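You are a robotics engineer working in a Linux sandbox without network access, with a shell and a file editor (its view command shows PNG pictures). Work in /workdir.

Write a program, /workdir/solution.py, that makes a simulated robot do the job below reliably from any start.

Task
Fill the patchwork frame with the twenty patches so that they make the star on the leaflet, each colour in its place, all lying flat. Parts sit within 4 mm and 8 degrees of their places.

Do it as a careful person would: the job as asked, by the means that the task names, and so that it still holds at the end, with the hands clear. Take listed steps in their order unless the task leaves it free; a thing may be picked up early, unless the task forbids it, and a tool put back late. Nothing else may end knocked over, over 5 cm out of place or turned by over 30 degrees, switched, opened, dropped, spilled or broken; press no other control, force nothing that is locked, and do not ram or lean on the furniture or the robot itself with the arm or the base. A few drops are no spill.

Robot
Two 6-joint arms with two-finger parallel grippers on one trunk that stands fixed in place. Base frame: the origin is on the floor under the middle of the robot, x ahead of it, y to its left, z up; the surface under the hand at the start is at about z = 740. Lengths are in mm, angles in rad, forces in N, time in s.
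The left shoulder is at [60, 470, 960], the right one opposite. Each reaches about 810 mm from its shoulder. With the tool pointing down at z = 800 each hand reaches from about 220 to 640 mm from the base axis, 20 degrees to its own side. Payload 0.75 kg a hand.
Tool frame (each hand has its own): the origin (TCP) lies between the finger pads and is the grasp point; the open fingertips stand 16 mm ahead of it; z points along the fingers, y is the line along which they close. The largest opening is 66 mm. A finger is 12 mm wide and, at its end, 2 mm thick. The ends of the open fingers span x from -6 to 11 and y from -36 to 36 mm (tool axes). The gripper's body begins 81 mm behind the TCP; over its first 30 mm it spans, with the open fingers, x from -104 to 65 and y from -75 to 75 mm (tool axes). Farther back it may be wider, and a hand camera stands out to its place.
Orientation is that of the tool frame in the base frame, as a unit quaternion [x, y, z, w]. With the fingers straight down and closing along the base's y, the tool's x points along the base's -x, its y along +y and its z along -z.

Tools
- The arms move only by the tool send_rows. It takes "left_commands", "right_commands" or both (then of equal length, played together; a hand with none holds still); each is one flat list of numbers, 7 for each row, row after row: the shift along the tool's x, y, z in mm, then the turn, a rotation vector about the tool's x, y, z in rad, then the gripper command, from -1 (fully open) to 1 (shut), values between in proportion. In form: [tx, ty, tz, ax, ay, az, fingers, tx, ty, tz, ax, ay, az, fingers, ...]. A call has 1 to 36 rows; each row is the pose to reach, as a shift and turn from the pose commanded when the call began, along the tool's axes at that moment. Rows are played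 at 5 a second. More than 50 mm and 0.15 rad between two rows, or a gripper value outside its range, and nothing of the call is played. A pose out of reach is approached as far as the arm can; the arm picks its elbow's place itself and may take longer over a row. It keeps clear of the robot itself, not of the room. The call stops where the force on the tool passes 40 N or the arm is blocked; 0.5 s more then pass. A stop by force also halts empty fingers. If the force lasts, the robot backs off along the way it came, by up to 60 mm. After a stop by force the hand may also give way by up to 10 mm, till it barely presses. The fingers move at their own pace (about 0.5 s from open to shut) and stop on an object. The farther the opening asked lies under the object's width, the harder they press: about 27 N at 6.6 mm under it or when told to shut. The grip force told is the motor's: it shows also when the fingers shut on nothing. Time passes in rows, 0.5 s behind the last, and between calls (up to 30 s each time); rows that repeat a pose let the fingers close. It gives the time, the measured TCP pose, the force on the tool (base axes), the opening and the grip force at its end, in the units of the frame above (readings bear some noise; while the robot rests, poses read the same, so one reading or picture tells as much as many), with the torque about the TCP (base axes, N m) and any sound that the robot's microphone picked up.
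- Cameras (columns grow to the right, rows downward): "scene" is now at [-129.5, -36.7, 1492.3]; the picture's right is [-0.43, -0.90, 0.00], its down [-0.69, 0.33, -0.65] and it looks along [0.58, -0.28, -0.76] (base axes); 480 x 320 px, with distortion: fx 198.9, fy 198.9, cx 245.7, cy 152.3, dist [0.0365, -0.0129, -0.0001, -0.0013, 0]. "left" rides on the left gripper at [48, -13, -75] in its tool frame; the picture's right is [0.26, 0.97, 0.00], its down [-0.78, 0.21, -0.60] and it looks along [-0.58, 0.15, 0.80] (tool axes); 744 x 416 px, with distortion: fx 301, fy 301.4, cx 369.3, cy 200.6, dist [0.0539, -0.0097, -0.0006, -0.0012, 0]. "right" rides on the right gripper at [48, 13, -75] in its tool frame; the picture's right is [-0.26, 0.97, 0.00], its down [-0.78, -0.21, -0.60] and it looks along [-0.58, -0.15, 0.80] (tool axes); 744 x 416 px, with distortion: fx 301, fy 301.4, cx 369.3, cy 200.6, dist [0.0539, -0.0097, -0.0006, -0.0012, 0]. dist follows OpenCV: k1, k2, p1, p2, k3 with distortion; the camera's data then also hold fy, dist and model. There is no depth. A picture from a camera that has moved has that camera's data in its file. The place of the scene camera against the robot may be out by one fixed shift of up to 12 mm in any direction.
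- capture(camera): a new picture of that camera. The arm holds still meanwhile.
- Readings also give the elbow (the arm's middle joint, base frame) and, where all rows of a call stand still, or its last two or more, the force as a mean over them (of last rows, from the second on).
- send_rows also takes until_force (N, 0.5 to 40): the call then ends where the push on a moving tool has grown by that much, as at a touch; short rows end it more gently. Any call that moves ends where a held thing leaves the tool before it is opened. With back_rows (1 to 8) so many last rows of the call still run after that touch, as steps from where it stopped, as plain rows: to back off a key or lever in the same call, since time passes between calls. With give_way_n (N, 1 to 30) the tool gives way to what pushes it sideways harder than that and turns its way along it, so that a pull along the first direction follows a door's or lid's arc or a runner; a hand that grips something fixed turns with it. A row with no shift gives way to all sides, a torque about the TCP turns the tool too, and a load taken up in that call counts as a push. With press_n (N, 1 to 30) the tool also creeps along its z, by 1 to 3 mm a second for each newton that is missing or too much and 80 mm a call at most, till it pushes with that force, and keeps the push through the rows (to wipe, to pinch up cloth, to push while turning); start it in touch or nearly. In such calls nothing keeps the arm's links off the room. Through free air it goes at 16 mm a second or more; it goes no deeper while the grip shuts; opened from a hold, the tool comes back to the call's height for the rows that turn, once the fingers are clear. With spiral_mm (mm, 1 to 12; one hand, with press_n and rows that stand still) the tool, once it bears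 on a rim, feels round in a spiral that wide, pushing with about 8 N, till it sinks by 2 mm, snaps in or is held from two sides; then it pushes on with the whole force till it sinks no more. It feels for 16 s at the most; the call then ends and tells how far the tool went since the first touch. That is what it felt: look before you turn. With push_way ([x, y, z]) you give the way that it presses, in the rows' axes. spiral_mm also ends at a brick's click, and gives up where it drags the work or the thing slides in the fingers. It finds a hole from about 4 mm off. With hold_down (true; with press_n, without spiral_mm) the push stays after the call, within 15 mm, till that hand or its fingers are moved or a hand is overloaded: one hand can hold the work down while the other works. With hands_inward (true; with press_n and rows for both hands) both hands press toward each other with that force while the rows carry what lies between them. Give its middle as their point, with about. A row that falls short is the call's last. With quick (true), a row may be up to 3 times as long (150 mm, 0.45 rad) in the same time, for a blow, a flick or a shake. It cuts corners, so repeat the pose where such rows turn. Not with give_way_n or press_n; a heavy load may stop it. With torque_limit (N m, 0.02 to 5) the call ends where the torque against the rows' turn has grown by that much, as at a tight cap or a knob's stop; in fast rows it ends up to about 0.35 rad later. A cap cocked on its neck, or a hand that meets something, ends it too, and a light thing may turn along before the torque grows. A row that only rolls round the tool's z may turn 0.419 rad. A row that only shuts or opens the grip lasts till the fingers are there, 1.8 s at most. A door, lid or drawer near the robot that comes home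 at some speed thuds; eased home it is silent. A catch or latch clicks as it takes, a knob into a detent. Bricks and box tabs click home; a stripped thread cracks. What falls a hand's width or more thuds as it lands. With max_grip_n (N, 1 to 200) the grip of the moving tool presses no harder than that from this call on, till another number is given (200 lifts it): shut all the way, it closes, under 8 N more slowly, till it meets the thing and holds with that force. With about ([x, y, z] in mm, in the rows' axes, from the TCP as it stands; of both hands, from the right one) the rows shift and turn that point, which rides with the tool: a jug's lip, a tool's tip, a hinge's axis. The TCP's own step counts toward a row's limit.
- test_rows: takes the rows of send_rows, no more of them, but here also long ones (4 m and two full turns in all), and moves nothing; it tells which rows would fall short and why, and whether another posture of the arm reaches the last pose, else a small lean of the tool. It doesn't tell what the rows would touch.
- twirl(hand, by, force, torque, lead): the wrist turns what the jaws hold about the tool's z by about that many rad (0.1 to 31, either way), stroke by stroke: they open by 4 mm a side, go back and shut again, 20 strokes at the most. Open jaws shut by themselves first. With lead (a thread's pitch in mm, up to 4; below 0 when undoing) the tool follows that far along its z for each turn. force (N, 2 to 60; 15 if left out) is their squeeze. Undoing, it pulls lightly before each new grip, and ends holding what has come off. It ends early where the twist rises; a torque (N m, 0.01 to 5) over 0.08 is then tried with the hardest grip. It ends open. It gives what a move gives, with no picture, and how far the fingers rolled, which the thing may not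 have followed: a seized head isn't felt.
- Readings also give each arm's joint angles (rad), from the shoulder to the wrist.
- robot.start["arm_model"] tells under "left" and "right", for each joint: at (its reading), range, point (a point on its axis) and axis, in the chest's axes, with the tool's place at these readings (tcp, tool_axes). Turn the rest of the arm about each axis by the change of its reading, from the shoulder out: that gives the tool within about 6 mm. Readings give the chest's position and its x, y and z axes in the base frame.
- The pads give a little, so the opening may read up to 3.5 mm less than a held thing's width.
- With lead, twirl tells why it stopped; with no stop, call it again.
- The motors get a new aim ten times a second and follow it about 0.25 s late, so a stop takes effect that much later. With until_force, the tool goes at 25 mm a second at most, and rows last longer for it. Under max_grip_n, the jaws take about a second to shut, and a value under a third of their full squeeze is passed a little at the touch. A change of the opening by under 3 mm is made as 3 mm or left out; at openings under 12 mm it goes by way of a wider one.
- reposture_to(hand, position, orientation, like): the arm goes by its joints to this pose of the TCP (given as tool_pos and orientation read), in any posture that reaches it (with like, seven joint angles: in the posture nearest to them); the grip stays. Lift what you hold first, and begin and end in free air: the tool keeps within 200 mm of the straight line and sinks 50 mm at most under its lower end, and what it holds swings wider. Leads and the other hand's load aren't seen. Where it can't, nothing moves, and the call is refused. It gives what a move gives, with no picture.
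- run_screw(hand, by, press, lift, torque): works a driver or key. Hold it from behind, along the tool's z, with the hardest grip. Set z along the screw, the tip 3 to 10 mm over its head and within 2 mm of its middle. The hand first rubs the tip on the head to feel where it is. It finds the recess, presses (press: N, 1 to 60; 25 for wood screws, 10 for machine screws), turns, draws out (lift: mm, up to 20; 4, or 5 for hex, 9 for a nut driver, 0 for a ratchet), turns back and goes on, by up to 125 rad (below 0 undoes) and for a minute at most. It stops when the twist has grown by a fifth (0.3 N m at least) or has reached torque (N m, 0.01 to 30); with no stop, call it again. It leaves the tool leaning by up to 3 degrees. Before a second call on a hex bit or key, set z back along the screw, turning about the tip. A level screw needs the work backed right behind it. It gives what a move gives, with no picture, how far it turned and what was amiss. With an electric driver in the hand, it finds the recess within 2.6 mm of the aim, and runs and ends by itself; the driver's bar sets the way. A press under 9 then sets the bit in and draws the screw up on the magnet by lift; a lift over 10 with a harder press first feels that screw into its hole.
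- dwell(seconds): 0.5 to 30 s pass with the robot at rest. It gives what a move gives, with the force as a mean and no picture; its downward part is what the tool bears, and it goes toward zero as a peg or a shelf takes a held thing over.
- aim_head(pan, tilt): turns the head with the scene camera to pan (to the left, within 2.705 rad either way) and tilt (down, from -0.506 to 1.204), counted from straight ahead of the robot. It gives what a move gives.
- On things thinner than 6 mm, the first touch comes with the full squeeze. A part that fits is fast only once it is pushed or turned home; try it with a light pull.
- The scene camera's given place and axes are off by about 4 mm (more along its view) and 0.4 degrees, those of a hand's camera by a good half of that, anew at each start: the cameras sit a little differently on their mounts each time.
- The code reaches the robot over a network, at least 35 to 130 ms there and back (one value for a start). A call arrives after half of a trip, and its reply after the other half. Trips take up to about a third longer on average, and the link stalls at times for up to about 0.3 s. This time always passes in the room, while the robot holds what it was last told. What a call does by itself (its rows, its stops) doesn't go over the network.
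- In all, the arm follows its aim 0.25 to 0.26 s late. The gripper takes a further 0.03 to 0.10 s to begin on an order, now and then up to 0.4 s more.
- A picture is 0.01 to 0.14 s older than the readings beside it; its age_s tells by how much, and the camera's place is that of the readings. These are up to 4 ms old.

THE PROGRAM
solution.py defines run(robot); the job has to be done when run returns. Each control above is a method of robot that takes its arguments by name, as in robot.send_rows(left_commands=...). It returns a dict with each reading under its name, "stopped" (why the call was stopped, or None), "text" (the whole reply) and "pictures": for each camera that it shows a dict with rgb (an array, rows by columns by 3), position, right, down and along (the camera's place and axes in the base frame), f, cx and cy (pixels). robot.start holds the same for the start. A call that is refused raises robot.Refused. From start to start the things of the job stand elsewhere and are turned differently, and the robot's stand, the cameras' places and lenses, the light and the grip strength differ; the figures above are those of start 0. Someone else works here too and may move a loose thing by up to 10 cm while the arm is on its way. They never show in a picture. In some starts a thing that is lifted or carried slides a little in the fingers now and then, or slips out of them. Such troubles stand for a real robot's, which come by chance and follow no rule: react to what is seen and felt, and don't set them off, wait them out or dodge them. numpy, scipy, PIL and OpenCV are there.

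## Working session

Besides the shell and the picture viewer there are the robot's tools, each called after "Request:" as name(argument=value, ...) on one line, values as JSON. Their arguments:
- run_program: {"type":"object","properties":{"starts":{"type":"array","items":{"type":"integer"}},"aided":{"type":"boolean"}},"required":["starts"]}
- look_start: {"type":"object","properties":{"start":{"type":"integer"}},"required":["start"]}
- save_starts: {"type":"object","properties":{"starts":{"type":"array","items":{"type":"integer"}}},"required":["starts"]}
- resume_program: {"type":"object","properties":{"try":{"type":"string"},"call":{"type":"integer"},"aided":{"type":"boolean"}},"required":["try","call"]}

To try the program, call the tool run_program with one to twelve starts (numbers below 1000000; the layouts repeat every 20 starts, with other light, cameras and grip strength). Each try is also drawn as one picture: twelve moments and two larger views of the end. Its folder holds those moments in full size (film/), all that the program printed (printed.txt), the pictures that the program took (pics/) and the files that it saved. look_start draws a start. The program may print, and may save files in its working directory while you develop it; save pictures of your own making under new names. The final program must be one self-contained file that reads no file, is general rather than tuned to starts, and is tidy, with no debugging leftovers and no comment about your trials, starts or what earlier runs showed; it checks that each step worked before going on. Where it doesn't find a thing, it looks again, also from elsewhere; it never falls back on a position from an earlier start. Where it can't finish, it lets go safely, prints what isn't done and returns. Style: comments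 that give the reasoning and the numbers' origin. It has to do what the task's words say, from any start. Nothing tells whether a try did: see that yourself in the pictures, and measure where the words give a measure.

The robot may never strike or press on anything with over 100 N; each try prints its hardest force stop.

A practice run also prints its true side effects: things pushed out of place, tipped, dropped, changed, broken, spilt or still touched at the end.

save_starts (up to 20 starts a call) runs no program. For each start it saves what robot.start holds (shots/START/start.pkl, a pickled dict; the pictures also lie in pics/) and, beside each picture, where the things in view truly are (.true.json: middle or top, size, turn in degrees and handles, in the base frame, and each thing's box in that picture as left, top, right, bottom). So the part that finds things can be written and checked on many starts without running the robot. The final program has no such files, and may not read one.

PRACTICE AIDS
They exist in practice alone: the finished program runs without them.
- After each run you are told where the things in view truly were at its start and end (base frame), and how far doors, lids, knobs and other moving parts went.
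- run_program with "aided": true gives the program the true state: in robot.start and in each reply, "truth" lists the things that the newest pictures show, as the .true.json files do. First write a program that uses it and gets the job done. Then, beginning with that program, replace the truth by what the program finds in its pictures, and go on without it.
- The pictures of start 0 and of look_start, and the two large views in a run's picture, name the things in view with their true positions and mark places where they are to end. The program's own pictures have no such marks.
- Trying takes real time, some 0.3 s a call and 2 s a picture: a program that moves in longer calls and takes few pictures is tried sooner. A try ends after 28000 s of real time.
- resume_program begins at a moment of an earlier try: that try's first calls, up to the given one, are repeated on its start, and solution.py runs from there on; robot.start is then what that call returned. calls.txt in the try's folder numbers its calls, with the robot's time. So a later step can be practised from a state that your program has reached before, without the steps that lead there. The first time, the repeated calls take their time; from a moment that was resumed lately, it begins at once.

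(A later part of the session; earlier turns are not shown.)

```bash
cd /workdir && ls && wc -l src/*.py && cat mk.sh && cat src/f_job.py
```

```text
__pycache__
an1.py
an2.py
an3.py
an4.py
an5.py
an6.py
an7.py
an8.py
ba1.py
base.py
body.pkl
cal_017_start0.pkl
cal_017_start14.pkl
cal_017_start17.pkl
cal_017_start18.pkl
cal_017_start19.pkl
cal_017_start2.pkl
cal_017_start3.pkl
cal_017_start4.pkl
cal_017_start5.pkl
cal_017_start6.pkl
creamD.pkl
e1.py
e2.py
e3.py
e4.py
e5.py
e6.py
e7.py
ed.py
faces.pkl
fd.py
fin.py
fit0.py
fm0.py
fm1.py
fm2.py
fm3.py
fr1.py
fref.pkl
g1.pkl
g1.py
g2.py
g3.py
insp.pkl
kin.py
ld.py
lib.py
mk.sh
perr.npy
pics
plot.py
probe_body.py
q1.py
q2.py
q3.py
q4.py
rows.pkl
runs
sh.py
sheet.py
shots
sm.sh
sol_017.py
solution.py
src
src_017
src_018
start0
t1.py
t10.py
t11.py
t12.py
t13.py
t14.py
t15.py
t16.py
t17.py
t18.py
t19.py
t2.py
t20.py
t21.py
t22.py
t23.py
t24.py
t25.py
t26.py
t27.py
t28.py
t3.py
t30.py
t31.py
t32.py
t33.py
t34.py
t35.py
t36.py
t37.py
t38.py
t39.py
t4.py
t40.py
t41.py
t42.py
t43.py
t44.py
t45.py
t46.py
t47.py
t48.py
t49.py
t5.pkl
t5.py
t50.py
t51.py
t52.py
t53.py
t54.py
t55.py
t6.py
t7.py
t8.py
t9.py
tile.py
top0.py
v
vis.py
   395 src/a_arm.py
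   411 src/b_vision.py
   226 src/c_patch.py
   171 src/d_hand.py
    96 src/dev.py
   146 src/e_plan.py
   601 src/f_job.py
  2046 total
#!/bin/sh
# mk.sh [final]: build solution.py
cd /workdir
python3 - "$1" <<'P'
import glob,sys
parts=[open(f).read().strip('\n') for f in sorted(glob.glob('src/[a-z]_*.py'))]
if sys.argv[1]!='final': parts.append(open('src/dev.py').read().strip('\n'))
open('solution.py','w').write('\n\n\n'.join(parts)+'\n')
P
python3 -m py_compile solution.py && wc -l solution.py
# ----------------------------------------------------------------------------
# The job
# ----------------------------------------------------------------------------

# The knob is 13 mm wide: this leaves 5 mm on each side, and 4 mm to the next knobs in the star.
OPENING = 23.0
# How far a thing may be from where it is expected: x, y, z (mm) and the turns about them (rad).
ROUGHLY = np.array([8, 8, 8, 0.04, 0.04, 0.15])
ASKEW = np.array([6, 6, 8, 0.15, 0.15, 0.15])
LYING = np.array([5, 5, 1.0, 0.01, 0.01, 0.12])
SEATED = np.array([1.5, 1.5, 0.5, 0.005, 0.005, 0.04])
GRIPPED = np.array([3, 3, 1.0, 0.015, 0.015, 0.1])
FRAME_UNSEEN = np.array([20, 20, 20, 0.08, 0.08, 0.08])
FRAME_KNOWN = np.array([2, 2, 0.7, 0.003, 0.003, 0.012])


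def lies_in(patch, place, period=2 * np.pi):
    """Is the patch so near a place in the frame that it can be slid there?"""
    return patch.flat and patch.distance(place) < 7 and abs(wrap(yaw_of(patch.place) - yaw_of(place), period)) < 0.25


class Setback(Exception):
    """A step did not work out; the job goes on from what is seen then."""


class FrameMoved(Setback):
    """The frame is not where it was."""


class Impossible(Exception):
    """The job cannot be finished."""


class Job:
    def __init__(self, robot):
        self.robot = robot
        self.hands = [Hand(robot, side) for side in ("right", "left")]
        self.hand = self.hands[0]
        self.cells, self.patches = star(), []
        self.frame = self.table = None
        self.floor = FLOOR_Z
        self.held = self.in_hand = self.picked_from = None
        self.failed_yaws = {kind: [] for kind in KINDS}
        self.touch_ups = 0

    def use(self, hand):
        """Only one arm is over the table at a time."""
        if hand is not self.hand:
            self.hand.park()
        self.hand, hand.parked = hand, False

    def view_from(self, hand, stand):
        self.use(hand)
        hand.travel(stand, opening=FULL_OPENING)
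        return hand.look()

    # -- Getting to know the table and the arms --------------------------------

    def overview(self):
        """The scene camera's picture and the frame in it, with both arms out of the way."""
        for hand in self.hands:
            hand.park()
        for pan in (None, -0.2, -0.7, 0.3):
            if pan is not None:
                self.robot.aim_head(pan=pan, tilt=0.9)
            picture = Picture(self.robot.capture(camera="scene")["pictures"]["scene"])
            ahead = np.array([450.0, -100.0])     # the middle of what the two arms reach
            picture.balance(picture.table_white(ahead, 400))
            frame, score = search_frame(picture, ahead, 350)
            if score > 0.2:
                return picture, frame
        raise Impossible("the frame is not in sight")

    def take_table(self, picture, frame):
        self.table = Table(picture, frame)
        for hand in self.hands:
            hand.table = self.table

    def locate_frame(self, picture):
        """Search the picture for the frame, keeping to the same side as its far one. It may
        have been moved by 100 mm."""
        place, score = search_frame(picture, self.frame[:2, 3], 130)
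        place = flat_pose(*place[:3, 3], yaw_of(self.frame) + wrap(yaw_of(place) - yaw_of(self.frame), np.pi / 2))
        solids = [(solid, place @ inverse(self.frame) @ at) for solid, at in solids_of(self.in_frame())]
        fit = fit_frame(picture, place, FRAME_UNSEEN, (24, 14, 8, 4, 3), solids)
        if solids:
            # Patches hide most of the lines that tell its tilt, but by then that is known.
            fit = fit_frame(picture, levelled(fit.place, self.floor), FRAME_KNOWN, (8, 5, 3), solids)
        level_sure = np.diag(fit.covariance)[3:].max() < 0.015 ** 2
        return fit if score > 0.3 and fit.share > 0.5 and fit.hits > (50 if solids else 80) and level_sure else None

    def detect(self, picture, kind, around=None, radius=240, flat=True):
        """Fits for the patches of a kind that show clearly and aren't known yet."""
        middle, found = (picture.place if around is None else around)[:2, 3], []
        known = [patch.place for patch in self.patches if patch.kind is kind]
        for guesses in search_patches(picture, kind, middle, radius, known, flat):
            fit = max((fit_patch(picture, kind, guess, ROUGHLY if flat else ASKEW, (8, 5, 3) if flat else (12, 8, 5, 4, 3),
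                                 self.solids_near(guess, beyond=15)) for guess in guesses), key=Fit.merit)
            new = not any(patch.kind is kind and patch.clashes(Patch(kind, fit.place, flat)) for patch in self.patches)
            if new and is_sure(kind, fit) and self.table.room(fit.place[:3, 3]) > -40:
                found.append(fit)
        return sorted(found, key=Fit.merit, reverse=True)

    def sightings(self, hand, picture):
        return [Sighting(hand, picture, fit, kind) for kind in KINDS for fit in self.detect(picture, kind)]

    def table_points(self, around, radius):
        """Points of the table to be looked at, one every 25 mm."""
        points = ground_grid((230, 740), (-650, 450), 25, TRAY_Z + THICK).reshape(-1, 3)
        return points[(np.linalg.norm(points[:, :2] - around[:2, 3], axis=1) < radius) & (self.table.room(points) > -20)]

    def survey(self):
        """The hands are up to 25 mm and 6 degrees from where they are read, almost wholly through
        constant offsets in the joints. Looking at the frame and the patches from many postures
        gives those offsets and the places of all the things at once."""
        scene, rough = self.overview()
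        self.take_table(scene, rough)
        of_patches = []
        for _ in range(3):
            self.frame, of_frame = rough, []
            for hand in self.hands:
                for stand in hand.calibration_views(rough, 8):
                    picture = self.view_from(hand, stand)
                    fit = self.locate_frame(picture)
                    of_frame += [Sighting(hand, picture, fit)] if fit else []
                    of_patches += self.sightings(hand, picture)
            # The views only count if the frame has stayed where it was.
            scene, rough = self.overview()
            if len(of_frame) >= 4 and np.abs(difference(self.frame, rough) * [1, 1, 1, 0, 0, 100]).max() < 8:
                break
        else:
            raise Impossible("the hand cameras don't get a steady view of the frame")
        points = self.table_points(rough, 600)
        points = points[self.table.tray_depth(points) > -60] if len(self.table.trays) == 2 else points
        for hand in self.hands:
            for stand in hand.covering_views(points[(points[:, 1] - rough[1, 3]) * hand.shoulder[1] > 0], 300, 9):
                of_patches += self.sightings(hand, self.view_from(hand, stand))
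        calibrate(self.hands, [of_frame], [FLOOR_Z])
        for _ in range(2):
            groups = group_sightings(of_patches)
            frame, *places = calibrate(self.hands, [of_frame] + groups, [FLOOR_Z] + [TRAY_Z] * len(groups))
        self.frame, self.floor = frame, frame[2, 3]
        for hand in self.hands:
            hand.calibrated = True
        # The scene camera may be out by a fixed shift, which the frame gives away.
        scene.place[:2, 3] += (self.frame - rough)[:2, 3]
        self.take_table(scene, self.frame)
        for group, place in sorted(zip(groups, places), key=lambda entry: -len(entry[0])):
            kind = group[0].kind
            if sum(patch.kind is kind for patch in self.patches) < sum(cell.kind is kind for cell in self.cells):
                self.note(Patch(kind, self.resting(place)))
            else:
                self.table.keep_off(place)

    # -- Keeping track of things -----------------------------------------------

    def frame_distance(self, place):
        """How far a place is from the frame's middle, along the frame's sides."""
        return np.abs((inverse(self.frame) @ place)[:2, 3]).max()

    def in_frame(self):
        return [patch for patch in self.patches if self.frame_distance(patch.place) < INNER and patch is not self.held]

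    def resting(self, place):
        """The pose of a patch that lies flat there."""
        return levelled(place, self.frame[2, 3] if self.frame_distance(place) < INNER else self.table.level(place[:3, 3]))

    def solids_near(self, place, beyond):
        near = [patch for patch in self.patches if beyond < patch.distance(place) < 75]
        return solids_of(near) + (rim_solids(self.frame) if self.frame_distance(place) < 130 else [])

    def note(self, patch):
        """Enter a patch that was seen, in place of any that was thought to lie there."""
        self.patches = [other for other in self.patches if not other.clashes(patch)] + [patch]
        self.table.make_room(patch.place)

    def refit(self, picture, patch, sigma):
        resting = patch.flat and patch is not self.held
        prior = self.resting(patch.place) if resting else patch.place
        solids = [entry for entry in self.solids_near(prior, beyond=-1) if entry[1] is not patch.place]
        fit = track_patch(picture, patch.kind, prior, sigma, solids)
        sure = is_sure(patch.kind, fit, patch is self.held)
        if sure:
            patch.place = fit.place
        return sure

    def confirm(self, picture, patch):
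        """Measure a patch that lies under the hand. If it doesn't lie as expected, look for it."""
        if self.refit(picture, patch, LYING if patch.flat else ASKEW):
            return
        self.patches.remove(patch)
        for flat in (True, False):
            for fit in self.detect(picture, patch.kind, patch.place, 30, flat):
                found = Patch(patch.kind, fit.place, flat)
                if self.refit(picture, found, LYING if flat else ASKEW):
                    self.note(found)
                    raise Setback(f"a {patch.kind.name} patch has shifted")
        self.hunt_near(patch)
        raise Setback(f"a {patch.kind.name} patch is not where it was")

    def lose(self, patch):
        self.patches.remove(patch)
        self.hunt_near(patch)

    def hunt_near(self, patch):
        """Someone may have moved it by 100 mm, or it has fallen within that distance."""
        self.hunt(patch.kind, patch.place, (50, 140))

    def hunt(self, kind, around, radii):
        """Look for a patch that is missing, in widening circles, till one turns up. If none lies
        flat, go through the pictures again for one that lies askew."""
        pictures = []
        for radius in radii:
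            points = self.table_points(around, radius)
            for hand in sorted(self.hands, key=lambda hand: np.linalg.norm(hand.shoulder - around[:3, 3])):
                for stand in hand.covering_views(points, 230 + radius / 3, 2 + radius // 40):
                    pictures.append(self.view_from(hand, stand))
                    if fits := self.detect(pictures[-1], kind):
                        self.note(Patch(kind, self.resting(fits[0].place)))
                        return True
        fits = [fit for picture in pictures for fit in self.detect(picture, kind, flat=False)]
        if fits:
            self.note(Patch(kind, max(fits, key=Fit.merit).place, flat=False))
        return bool(fits)

    def move_frame(self, place):
        for patch in self.in_frame():
            patch.place = place @ inverse(self.frame) @ patch.place
        self.frame = place

    def watch_frame(self, picture, around=None):
        """Follow the frame, and the patches in it near a place. Where they hide too much
        of it, they show in its stead that it hasn't moved."""
        solids = solids_of(self.in_frame() + ([self.held] if self.held else []))
        fit = fit_frame(picture, levelled(self.frame, self.floor), FRAME_KNOWN, (8, 5, 3), solids)
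        seen = fit.share > 0.4 and fit.hits > 25
        if seen:
            self.move_frame(fit.place)
        near = [patch for patch in self.in_frame() if around is not None and patch.flat and patch.distance(around) < 62]
        if sum(self.refit(picture, patch, SEATED) for patch in near) < 2 and not seen:
            raise FrameMoved()

    def find_frame_again(self):
        for count in (3, 8):
            for hand in self.hands:
                for stand in hand.calibration_views(self.frame, count):
                    fit = self.locate_frame(self.view_from(hand, stand))
                    if fit:
                        return self.move_frame(levelled(fit.place, self.floor))
        raise Impossible("the frame has moved out of the hand cameras' sight")

    # -- Deciding what to do next ------------------------------------------------

    def way_in(self, cell, patches):
        """Where to lower a patch beside those that lie in the frame, and how much play it has there."""
        to_frame = inverse(self.frame)
        others = [patch.kind.corners(to_frame @ patch.place) for patch in patches
                  if patch.distance(self.frame @ cell.place) < 75]
        return widest_way_in(cell.kind.corners(cell.packed), others)

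    def seated(self):
        """The patch in each filled cell. One that crowds an empty cell is to be laid again."""
        seated, empty = {}, list(self.cells)
        for cell, patch in itertools.product(self.cells, self.patches):
            if patch.kind is cell.kind and cell in empty and lies_in(patch, self.frame @ cell.place, cell.kind.period):
< truncated lines 415-451 >
...lambda move: move.cost, default=None)

    def next_move(self):
        """What lies askew or astray in the frame comes first, then the leaflet's steps in their order."""
        seated = self.seated()
        empty = [cell for cell in self.cells if cell not in seated]
        if not empty:
            return None
        loose = [patch for patch in self.patches if patch not in seated.values()]
        due = ([patch for patch in loose if not patch.flat]
               or [patch for patch in loose if self.frame_distance(patch.place) < OUTER + 10])
        if not due:
            step = next(step for step in STEPS if any(cell.kind in step for cell in empty))
            kinds = [kind for kind in step if any(cell.kind is kind for cell in empty)]
            due = [patch for patch in loose if patch.kind in kinds]
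            if not due:
                if not self.hunt(kinds[0], self.frame, (200, 650)):
                    raise Impossible(f"a {kinds[0].name} patch is nowhere to be seen")
                return self.next_move()
        moves = [move for patch in due if (move := self.best_move(patch, empty)) and np.isfinite(move.cost)]
        if not moves:
            raise Impossible(f"a {due[0].kind.name} patch or its cell is out of reach")
        return min(moves, key=lambda move: move.cost)

    # -- Handling ---------------------------------------------------------------

    def take(self, patch, grip):
        """Grip the knob. The arm may arrive 6 mm off, so it first lines up just above the knob."""
        hand = self.hand

        def tool_over(height):
            place = levelled(patch.place, patch.place[2, 3]) if patch.flat else patch.place
            return place @ pose(position=(0, 0, height)) @ grip

        hand.travel(tool_over(max(CARRY_Z - patch.place[2, 3], 37)), opening=OPENING)
        self.confirm(hand.look(), patch)
        hand.travel(tool_over(TALL - FACE + 3), stride=12)
        hand.settle(tool_over(TALL - FACE + 3), GRIP_POINT, across=1.8, height=3.0)
        hand.settle(tool_over(0), GRIP_POINT, across=1.2, height=1.0)
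        hand.fingers(0)
        if not self.has_knob():
            raise Setback("the fingers missed the knob")
        self.held, self.picked_from = patch, tool_over(0) @ inverse(grip)
        self.in_hand = inverse(hand.tool) @ self.picked_from
        # Shutting draws the knob to the middle between the fingers.
        self.in_hand[1, 3] = 0

    def rise(self, height):
        """Straight up, till a patch in the fingers would be at this height."""
        tool = self.hand.tool
        self.hand.travel(raised(tool, height - (tool @ self.in_hand)[2, 3]), stride=12)

    def has_knob(self):
        """The 13 mm knob reads as about 11 between the soft pads."""
        return self.hand.opening == 0 and 8 < self.hand.width < 15

    def watch_held(self, picture, closely=True):
        """Measure how the patch sits in the fingers. Its tilt shows too faintly to be taken over."""
        self.held.place = expected = self.hand.tool @ self.in_hand
        if not self.has_knob():
            raise Setback("the patch has slipped out of the fingers")
        if not self.refit(picture, self.held, GRIPPED) and closely:
            raise Setback("the patch has slid in the fingers")
        self.in_hand = moved_by(self.in_hand, difference(expected, self.held.place) * [1, 1, 1, 0, 0, 1])

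    def tool_for(self, place):
        return place @ inverse(self.in_hand)

    def held_miss(self, place):
        """Where the held patch is against a place, by the readings."""
        return (self.hand.tool @ self.in_hand - place)[:3, 3]

    def in_cell(self, place, shift=(0, 0), height=0.0):
        """A pose in the frame's coordinates, shifted and raised, in the base frame."""
        return levelled(self.frame, self.frame[2, 3]) @ pose(position=(*shift, height)) @ place

    def watch_cell(self, goal):
        """The frame, the neighbours and the held patch, all in one picture."""
        picture = self.hand.look()
        self.held.place = self.hand.tool @ self.in_hand
        self.watch_frame(picture, self.in_cell(goal))
        self.watch_held(picture)

    def insert(self, cell, turn):
        """Lower the patch where it has most play: the arm comes to rest up to 1 mm off, and the
        gaps of the finished star are no wider than that."""
        hand, goal = self.hand, cell.packed @ pose(rz(turn))
        others = [patch for patch in self.patches if patch is not self.held]
        hand.travel(self.tool_for(self.in_cell(goal, self.way_in(cell, others)[0], CARRY_Z - FLOOR_Z)))
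        for _ in range(4):
            hand.travel(self.tool_for(self.in_cell(goal, self.way_in(cell, others)[0], TALL + 1)), stride=10)
            self.watch_cell(goal)
            shift, play = self.way_in(cell, others)
            if play < 0:
                raise Setback("a cell has become too narrow")
            hand.settle(self.tool_for(self.in_cell(goal, shift, FACE + 6)), self.in_hand[:3, 3],
                        across=np.clip(play / 3, 0.6, 1.2), height=3.0)
            # On the rim it would stand 7 mm high, on a neighbour 12.
            if self.lower_to(self.in_cell(goal, shift, 2.5), within=3.3):
                return
        raise Setback("a patch doesn't go into its cell")

    def lower_to(self, place, within):
        """Does the held patch get down to a place? Friction may cut a go short."""
        for _ in range(3):
            self.hand.nudge(self.tool_for(place), self.in_hand[:3, 3])
            if self.held_miss(place)[2] < within:
                return True
        return False

    def put_down(self, place):
        try:
            self.hand.travel(self.tool_for(levelled(place, CARRY_Z)))
            self.watch_held(self.hand.look(), closely=False)
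            self.hand.travel(self.tool_for(raised(place, 2)), stride=12)
            if not self.lower_to(place, within=3):
                raise Setback("something is in the way of a patch")
        except (Setback, Stopped):
            self.table.keep_off(place)
            raise
        self.let_go()

    def let_go(self):
        """Open, rise, and see where the patch has come to lie."""
        hand, patch = self.hand, self.held
        patch.place, patch.flat = self.resting(hand.tool @ self.in_hand), True
        hand.fingers(OPENING)
        self.held = None
        self.rise(CARRY_Z)
        picture = hand.look()
        if self.frame_distance(patch.place) < INNER:
            self.watch_frame(picture, patch.place)
        self.confirm(picture, patch)

    def carry_out(self, move):
        hand, patch, cell = move.hand, move.patch, move.cell
        self.use(hand)
        self.failed_yaws[patch.kind].append(yaw_and_lean(move.grip[:3, :3])[0])
        self.take(patch, move.grip)
        if not cell:
            # The corner of a tilted patch may hang down by 20 mm.
            self.rise(CARRY_Z if patch.flat else CARRY_Z + 20)
            self.put_down(move.place)
        else:
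            turn = yaw_of(inverse(self.frame @ cell.packed) @ move.place)
            last = len(self.in_frame()) == len(self.cells) - 1
            goal = (cell.place if last else cell.packed) @ pose(rz(turn))
            if lies_in(patch, move.place):
                cell.touch_ups += 1
                self.touch_ups += 1
                self.watch_cell(goal)
            else:
                self.rise(CARRY_Z)
                self.watch_held(hand.look())
                self.insert(cell, turn)
            # It slides to its place just clear of the floor.
            hand.settle(self.tool_for(self.in_cell(goal, height=1.0)), self.in_hand[:3, 3], across=0.7, height=1.5)
            self.let_go()
        self.failed_yaws[patch.kind].clear()

    def spot_for_held(self):
        """The nearest free spot that the hand reaches with the grip it has."""
        hand, patch = self.hand, self.held
        spots, free = free_spots(self.table, self.frame, [other for other in self.patches if other is not patch], patch.kind)
        tools = self.tool_for(spots[free])
        position, axes = tools[:, :3, 3], tools[:, :3, :3]
        spots = spots[free][hand.within_reach(position, axes, slack=2) & (hand.room(position, axes) > 15)]
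        return min(spots, key=lambda spot: patch.distance(spot) + 30 * abs(wrap(yaw_of(spot) - yaw_of(patch.place))),
                   default=self.picked_from)

    def recover(self):
        """After a setback: rise, and put down what is still held or look for what has been lost."""
        hand, patch = self.hand, self.held
        hand.fingers(hand.opening)
        if patch:
            patch.place = hand.tool @ self.in_hand
        if not self.has_knob():
            self.held = None
            hand.fingers(max(OPENING, hand.opening))
        hand.travel(raised(hand.tool, max(0, CARRY_Z + 25 - hand.tool[2, 3])), stride=15)
        if self.held:
            self.put_down(self.spot_for_held())
        elif patch:
            self.lose(patch)

    def inspect(self):
        """Measure all the patches in the frame afresh, against the rim in the same picture and
        as the mean of the views that show them. True if the star is complete."""
        self.touch_ups = 0
        measured = {patch: [] for patch in self.in_frame() if patch.flat}
        unseen = list(measured)
        for hand in self.hands + self.hands:
            if unseen:
                for stand in hand.covering_views(np.array([patch.place[:3, 3] for patch in unseen]), 230, 4):
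                    picture = self.view_from(hand, stand)
                    self.watch_frame(picture)
                    for patch, middles in measured.items():
                        near = np.linalg.norm((patch.place - picture.place)[:3, 3]) < 240
                        if near and self.refit(picture, patch, 2 * SEATED):
                            middles.append(carry(inverse(self.frame), patch.place[:3, 3]))
                            patch.place[:3, 3] = carry(self.frame, np.mean(middles, axis=0))
            unseen = [patch for patch in unseen if not measured[patch]]
        for patch in unseen:
            self.lose(patch)
        return not unseen and len(self.seated()) == len(self.cells)

    # -- Bringing the frame within reach ------------------------------------------

    def reaches_cells(self, frame):
        """Is there a grip for every cell? A square may be laid at any quarter turn, which only renames its grips."""
        costs = grip_costs(self.hands, [frame @ cell.packed for cell in self.cells])
        return np.isfinite(costs).any(axis=(1, 2, 3)).all()

    def pull_frame(self):
        """Where the frame stands beyond the arms' reach, draw it nearer by its rim, no farther than need be."""
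        shifts = sorted(ground_grid((-120, 1), (-60, 61), 10, 0).reshape(-1, 3), key=np.linalg.norm)
        outline = ground_grid((-OUTER, OUTER + 1), (-OUTER, OUTER + 1), OUTER / 4, 0).reshape(-1, 3)
        loose = [patch for patch in self.patches if patch not in self.in_frame()]
        for shift in shifts:
            goal = pose(position=shift) @ self.frame
            swept = np.vstack([carry(self.frame, outline) + share * shift for share in (0.5, 1)])
            clear = self.table.tray_depth(swept).max() < -3 and all(
                np.abs(carry(inverse(goal), patch.place[:3, 3])[:2]).max() > OUTER + 25 for patch in loose)
            # The soft arm lets the frame lag by up to 10 mm.
            if clear and self.reaches_cells(pose(position=(10, 0, 0)) @ goal):
                break
        else:
            raise Impossible("the frame is out of reach and has no room to come nearer")
        # The fingers close across the rim, with their tips 2 mm over the floor.
        rims = [self.frame @ pose(rz(turn)) @ flat_pose((INNER + OUTER) / 2, 0, 0.8 - FACE, 0)
                for turn in np.arange(4) * np.pi / 2]
        rims = [rim for rim in rims if all(patch.distance(rim) > 55 for patch in self.patches)]
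        costs = grip_costs(self.hands, rims) + grip_costs(self.hands, pose(position=shift) @ rims) if rims else np.inf
        costs = np.where(np.abs(np.cos(YAWS)) < 0.01, costs, np.inf)
        if not np.isfinite(costs).any():
            raise Impossible("the frame is out of reach and its rim cannot be gripped")
        rim, hand, lean, yaw = np.unravel_index(costs.argmin(), costs.shape)
        grip, hand = inverse(self.frame) @ rims[rim] @ GRIPS[lean, yaw], self.hands[hand]
        self.use(hand)
        hand.travel(raised(self.frame @ grip, 45), opening=2 * OPENING)
        self.watch_frame(hand.look())
        target = levelled(self.frame, self.frame[2, 3]) @ grip
        hand.travel(raised(target, 1), stride=12)
        hand.settle(target, GRIP_POINT, across=1.5, height=1.0)
        hand.fingers(0)
        hand.travel(pose(position=shift) @ hand.tool, stride=6)
        hand.fingers(2 * OPENING)
        hand.travel(raised(hand.tool, 45), stride=12)
        self.find_frame_again()

    # -- The whole job --------------------------------------------------------------

    def do(self):
        self.survey()
        trouble = None
        # Twenty patches, a new grip for half of them, and twice as many tries again to spare.
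        for _ in range(100):
            try:
                if trouble:
                    self.recover()
                    if isinstance(trouble, FrameMoved):
                        self.find_frame_again()
                    trouble = None
                if not self.reaches_cells(self.frame):
                    self.pull_frame()
                # When touch-ups add up, a measurement may be off rather than a patch: look first.
                elif self.touch_ups < 2 and (move := self.next_move()):
                    self.carry_out(move)
                elif self.inspect():
                    return
            except (Setback, Stopped) as setback:
                trouble = trouble if isinstance(trouble, FrameMoved) else setback
        raise Impossible("too many tries have failed")

    def stand_down(self):
        """Leave nothing in the fingers and the arms clear of the table."""
        for _ in range(3):
            try:
                if self.held or self.hand.tool[2, 3] < CARRY_Z:
                    self.recover()
                for hand in self.hands:
                    hand.park()
                return
            except (Setback, Stopped):
                pass

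    def missing(self):
        seated = self.seated() if self.patches else {}
        names = [cell.kind.name for cell in self.cells if cell not in seated]
        return ", ".join(f"{names.count(kind.name)} {kind.name}" for kind in KINDS if kind.name in names)


def run(robot):
    job = Job(robot)
    try:
        job.do()
        print("The star is complete.")
    except (Impossible, Stopped) as reason:
        print(f"Not done: {reason}. Patches not in place: {job.missing() or 'unknown'}.")
    job.stand_down()
```

```bash
cd /workdir && cat src/dev.py
```

```text
import pickle, time, builtins, traceback
_f=open('dev.txt','w',buffering=1)
np.set_printoptions(precision=1,suppress=True,linewidth=220)
class Spy:
    """development only: records every call"""
    def __init__(s,robot): s._r=robot; s.start=robot.start; s.Refused=robot.Refused; s.log=[('start',{},robot.start)]; s.t=0; s.pics=0; s.truth=None
    def __getattr__(s,n):
        f=getattr(s._r,n)
        def g(**kw):
            drop=n=='send_rows' and inject(kw)
            r=f(**kw)
            if drop: r['stopped']='test drop'
            k=dict(r); s.t=r.get('time',s.t)
            if r.get('truth'): s.truth=r['truth']
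            if k.get('pictures'):
                s.pics+=1; k['pictures']={c:{**p,'rgb':s.pics} for c,p in k['pictures'].items()}
            s.log.append((n,kw,k))
            if r.get('stopped'): say('STOPPED',r['stopped'])
            return r
        return g
SPY=[None]; EV=[]
DROP=0.006; RNG=[None]
def inject(kw):
    """test of the recovery: open the fingers at a random moment of a carry"""
    j=JOB[0]
    if not DROP or not j or not j.held or j.hand.opening!=0 or j.hand.side+'_commands' not in kw: return
    if RNG[0] is None: RNG[0]=np.random.default_rng(int(abs(j.frame[0,3])*1e4))
    h=j.hand; rows=np.reshape(kw[h.side+'_commands'],(-1,7))
    for k,row in enumerate(rows[:-2]):
        p=h.tool@pose(exp_rot(row[3:6]),row[:3])@j.in_hand
        w=(p[2,3]>762)*((.5+len(j.in_frame())/6) if j.frame_distance(p)<105 else 1.5 if abs(j.table.tray_depth(p[:3,3]))<12 else .15)
        if RNG[0].random()<DROP*w:
            rows=rows[:k+4].copy(); rows[k+1:,6]=0; kw[h.side+'_commands']=[float(v) for v in rows.ravel()]
            say('INJECT',j.held.kind.name,p[:3,3],'in frame',carry(inverse(j.frame),p[:3,3])); return True
def say(*a): builtins.print('%4d %5.0f'%(len(SPY[0].log)-1,SPY[0].t),*a,file=_f)
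def xyzw(m): return np.r_[m[:3,3],np.degrees(yaw_of(m))]
def snap(job): return dict(frame=job.frame,patches=[(p.kind.name,p.place.copy()) for p in job.patches],held=job.patches.index(job.held) if job.held in job.patches else None,in_hand=job.in_hand,cal={h.side:(h.offset,h.mount,np.median(h.whites,axis=0),h.stand) for h in job.hands},table=job.table.__dict__ if job.table and not EV else None)
def hook(cls,name,before=None,after=None):
    f=getattr(cls,name)
    def g(s,*a,**k):
        st=before(s,*a,**k) if before else None
        try: r=f(s,*a,**k)
        except (Setback,Stopped,Impossible) as e:
            if not getattr(e,'told',0): e.told=1; say('!!',name,repr(e))
            raise
        if after: after(s,r,st,*a,**k)
        return r
    setattr(cls,name,g)
_fp=track_patch; _ff=fit_frame; LAST={}
def track_patch(picture,kind,prior,sigma,solids):
    f=_fp(picture,kind,prior,sigma,solids); LAST['p']=(f,prior); return f
def fit_frame(picture,prior,sigma,reaches,solids=()):
    f=_ff(picture,prior,sigma,reaches,solids); LAST['f']=(f,prior); return f
def fs(k):
    f,prior=LAST[k]; return '%.2f/%d d%s'%(f.share,f.hits,difference(prior,f.place)*[1,1,1,57.3,57.3,57.3])
def _survey(j,r,st):
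    say('survey',xyzw(j.frame),[sum(p.kind is k for p in j.patches) for k in KINDS],*[h.offset*1e3 for h in j.hands]); EV.append((len(SPY[0].log)-1,snap(j)))
def _move(j,m):
    y,l=yaw_and_lean(m.grip[:3,:3]); say('== MOVE',m.hand.side,m.patch.kind.name,xyzw(m.patch.place),'->','cell %d'%j.cells.index(m.cell) if m.cell else 'spot',xyzw(m.place),'grip %.0f lean %.0f cost %.1f'%(np.degrees(y),np.degrees(l),m.cost))
def _refit(j,r,st,pic,patch,sigma):
    if (not r and LAST['p'][0].hits>=20) or not (sigma is SEATED): say('   refit',patch.kind.name,'held' if patch is j.held else 'nb' if sigma is SEATED else '',r,fs('p'))
def _letgo(j,r,patch):
    c=min((c for c in j.cells if c.kind is patch.kind),key=lambda c:patch.distance(j.frame@c.place))
    if patch.distance(j.frame@c.place)<20:
        d=inverse(j.frame)@patch.place; say('   LAID off packed',(d-c.packed)[:3,3],'%.1f deg'%np.degrees(wrap(yaw_of(d)-yaw_of(c.place),patch.kind.period)))
hook(Job,'survey',after=_survey); hook(Job,'carry_out',before=_move); hook(Job,'refit',after=_refit)
hook(Job,'let_go',before=lambda j:j.held,after=_letgo)
hook(Job,'watch_frame',after=lambda j,r,st,*a:say('   frame',fs('f')))
hook(Job,'take',after=lambda j,r,st,*a:say('   picked width',j.hand.width,j.in_hand[:3,3]))
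hook(Job,'recover',before=lambda j:say('RECOVER width',j.hand.width)); hook(Job,'hunt',before=lambda j,k,a,r:say('HUNT',k.name,a[:2,3],r),after=lambda j,r,st,*a:say('hunt',r,_odd(j)))
hook(Job,'inspect',before=lambda j:say('INSPECT'),after=lambda j,r,st:say('inspect',r,*['%.1f/%.0f'%(d[0],np.degrees(d[1])) for d in [min(deviation(c.kind,p.place,j.frame@c.place) for p in j.patches if p.kind is c.kind) for c in j.cells]]))
def _note(j,r,st,p):
    if EV: say('   note',p.kind.name,'flat' if p.flat else 'ASKEW',xyzw(p.place),'tilt %.0f'%np.degrees(np.arccos(min(1,p.place[2,2]))))
hook(Job,'note',after=_note)
def _odd(j):
    return [(t['name'],t['centre'],t['foot_top_z'],t['tilt']) for t in SPY[0].truth or [] if 'frame' not in t['name'] and (t['tilt']>2 or t['foot_top_z'][0]>750)]
hook(Job,'find_frame_again',before=lambda j:say('FRAME AGAIN',fs('f')),after=lambda j,r,st:say('frame at',xyzw(j.frame)))
hook(Job,'pull_frame',before=lambda j:say('PULL',xyzw(j.frame)))
for _n in ('put_down','confirm','watch_held','insert','next_move'): hook(Job,_n)
JOB=[None]
hook(Job,'do',before=lambda j:JOB.__setitem__(0,j))
hook(Hand,'look',after=lambda h,r,st:EV.append((len(SPY[0].log)-1,snap(JOB[0]))) if EV else None)
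def _nudge(h,r,st,target,point,**k):
    say('      nudge',st,'->',(carry(h.tool,point)-carry(target,point)),'%.1f'%np.degrees(log_rot(h.tool[:3,:3]@target[:3,:3].T)[2]),*k.values())
hook(Arm,'nudge',before=lambda h,target,point,**k:carry(h.tool,point)-carry(target,point),after=_nudge)
DR=[]
hook(Arm,'drive',before=lambda h,path,opening=None:(h.q.copy(),np.r_[h.friction,h.weight],h.commanded.copy()),after=lambda h,r,st,path,opening=None:DR.append((len(SPY[0].log)-1,h.side,*st,np.array(path),h.q.copy())))
_run=run
def run(robot):
    SPY[0]=robot=Spy(robot); t0=time.time(); c0=time.process_time()
    try: _run(robot)
    except Exception: say(traceback.format_exc()); raise
    finally:
        say('END pics %d real %.0f cpu %.0f'%(robot.pics,time.time()-t0,time.process_time()-c0)); pickle.dump((robot.log,EV),open('log2.pkl','wb')); pickle.dump(DR,open('drives.pkl','wb'))
```

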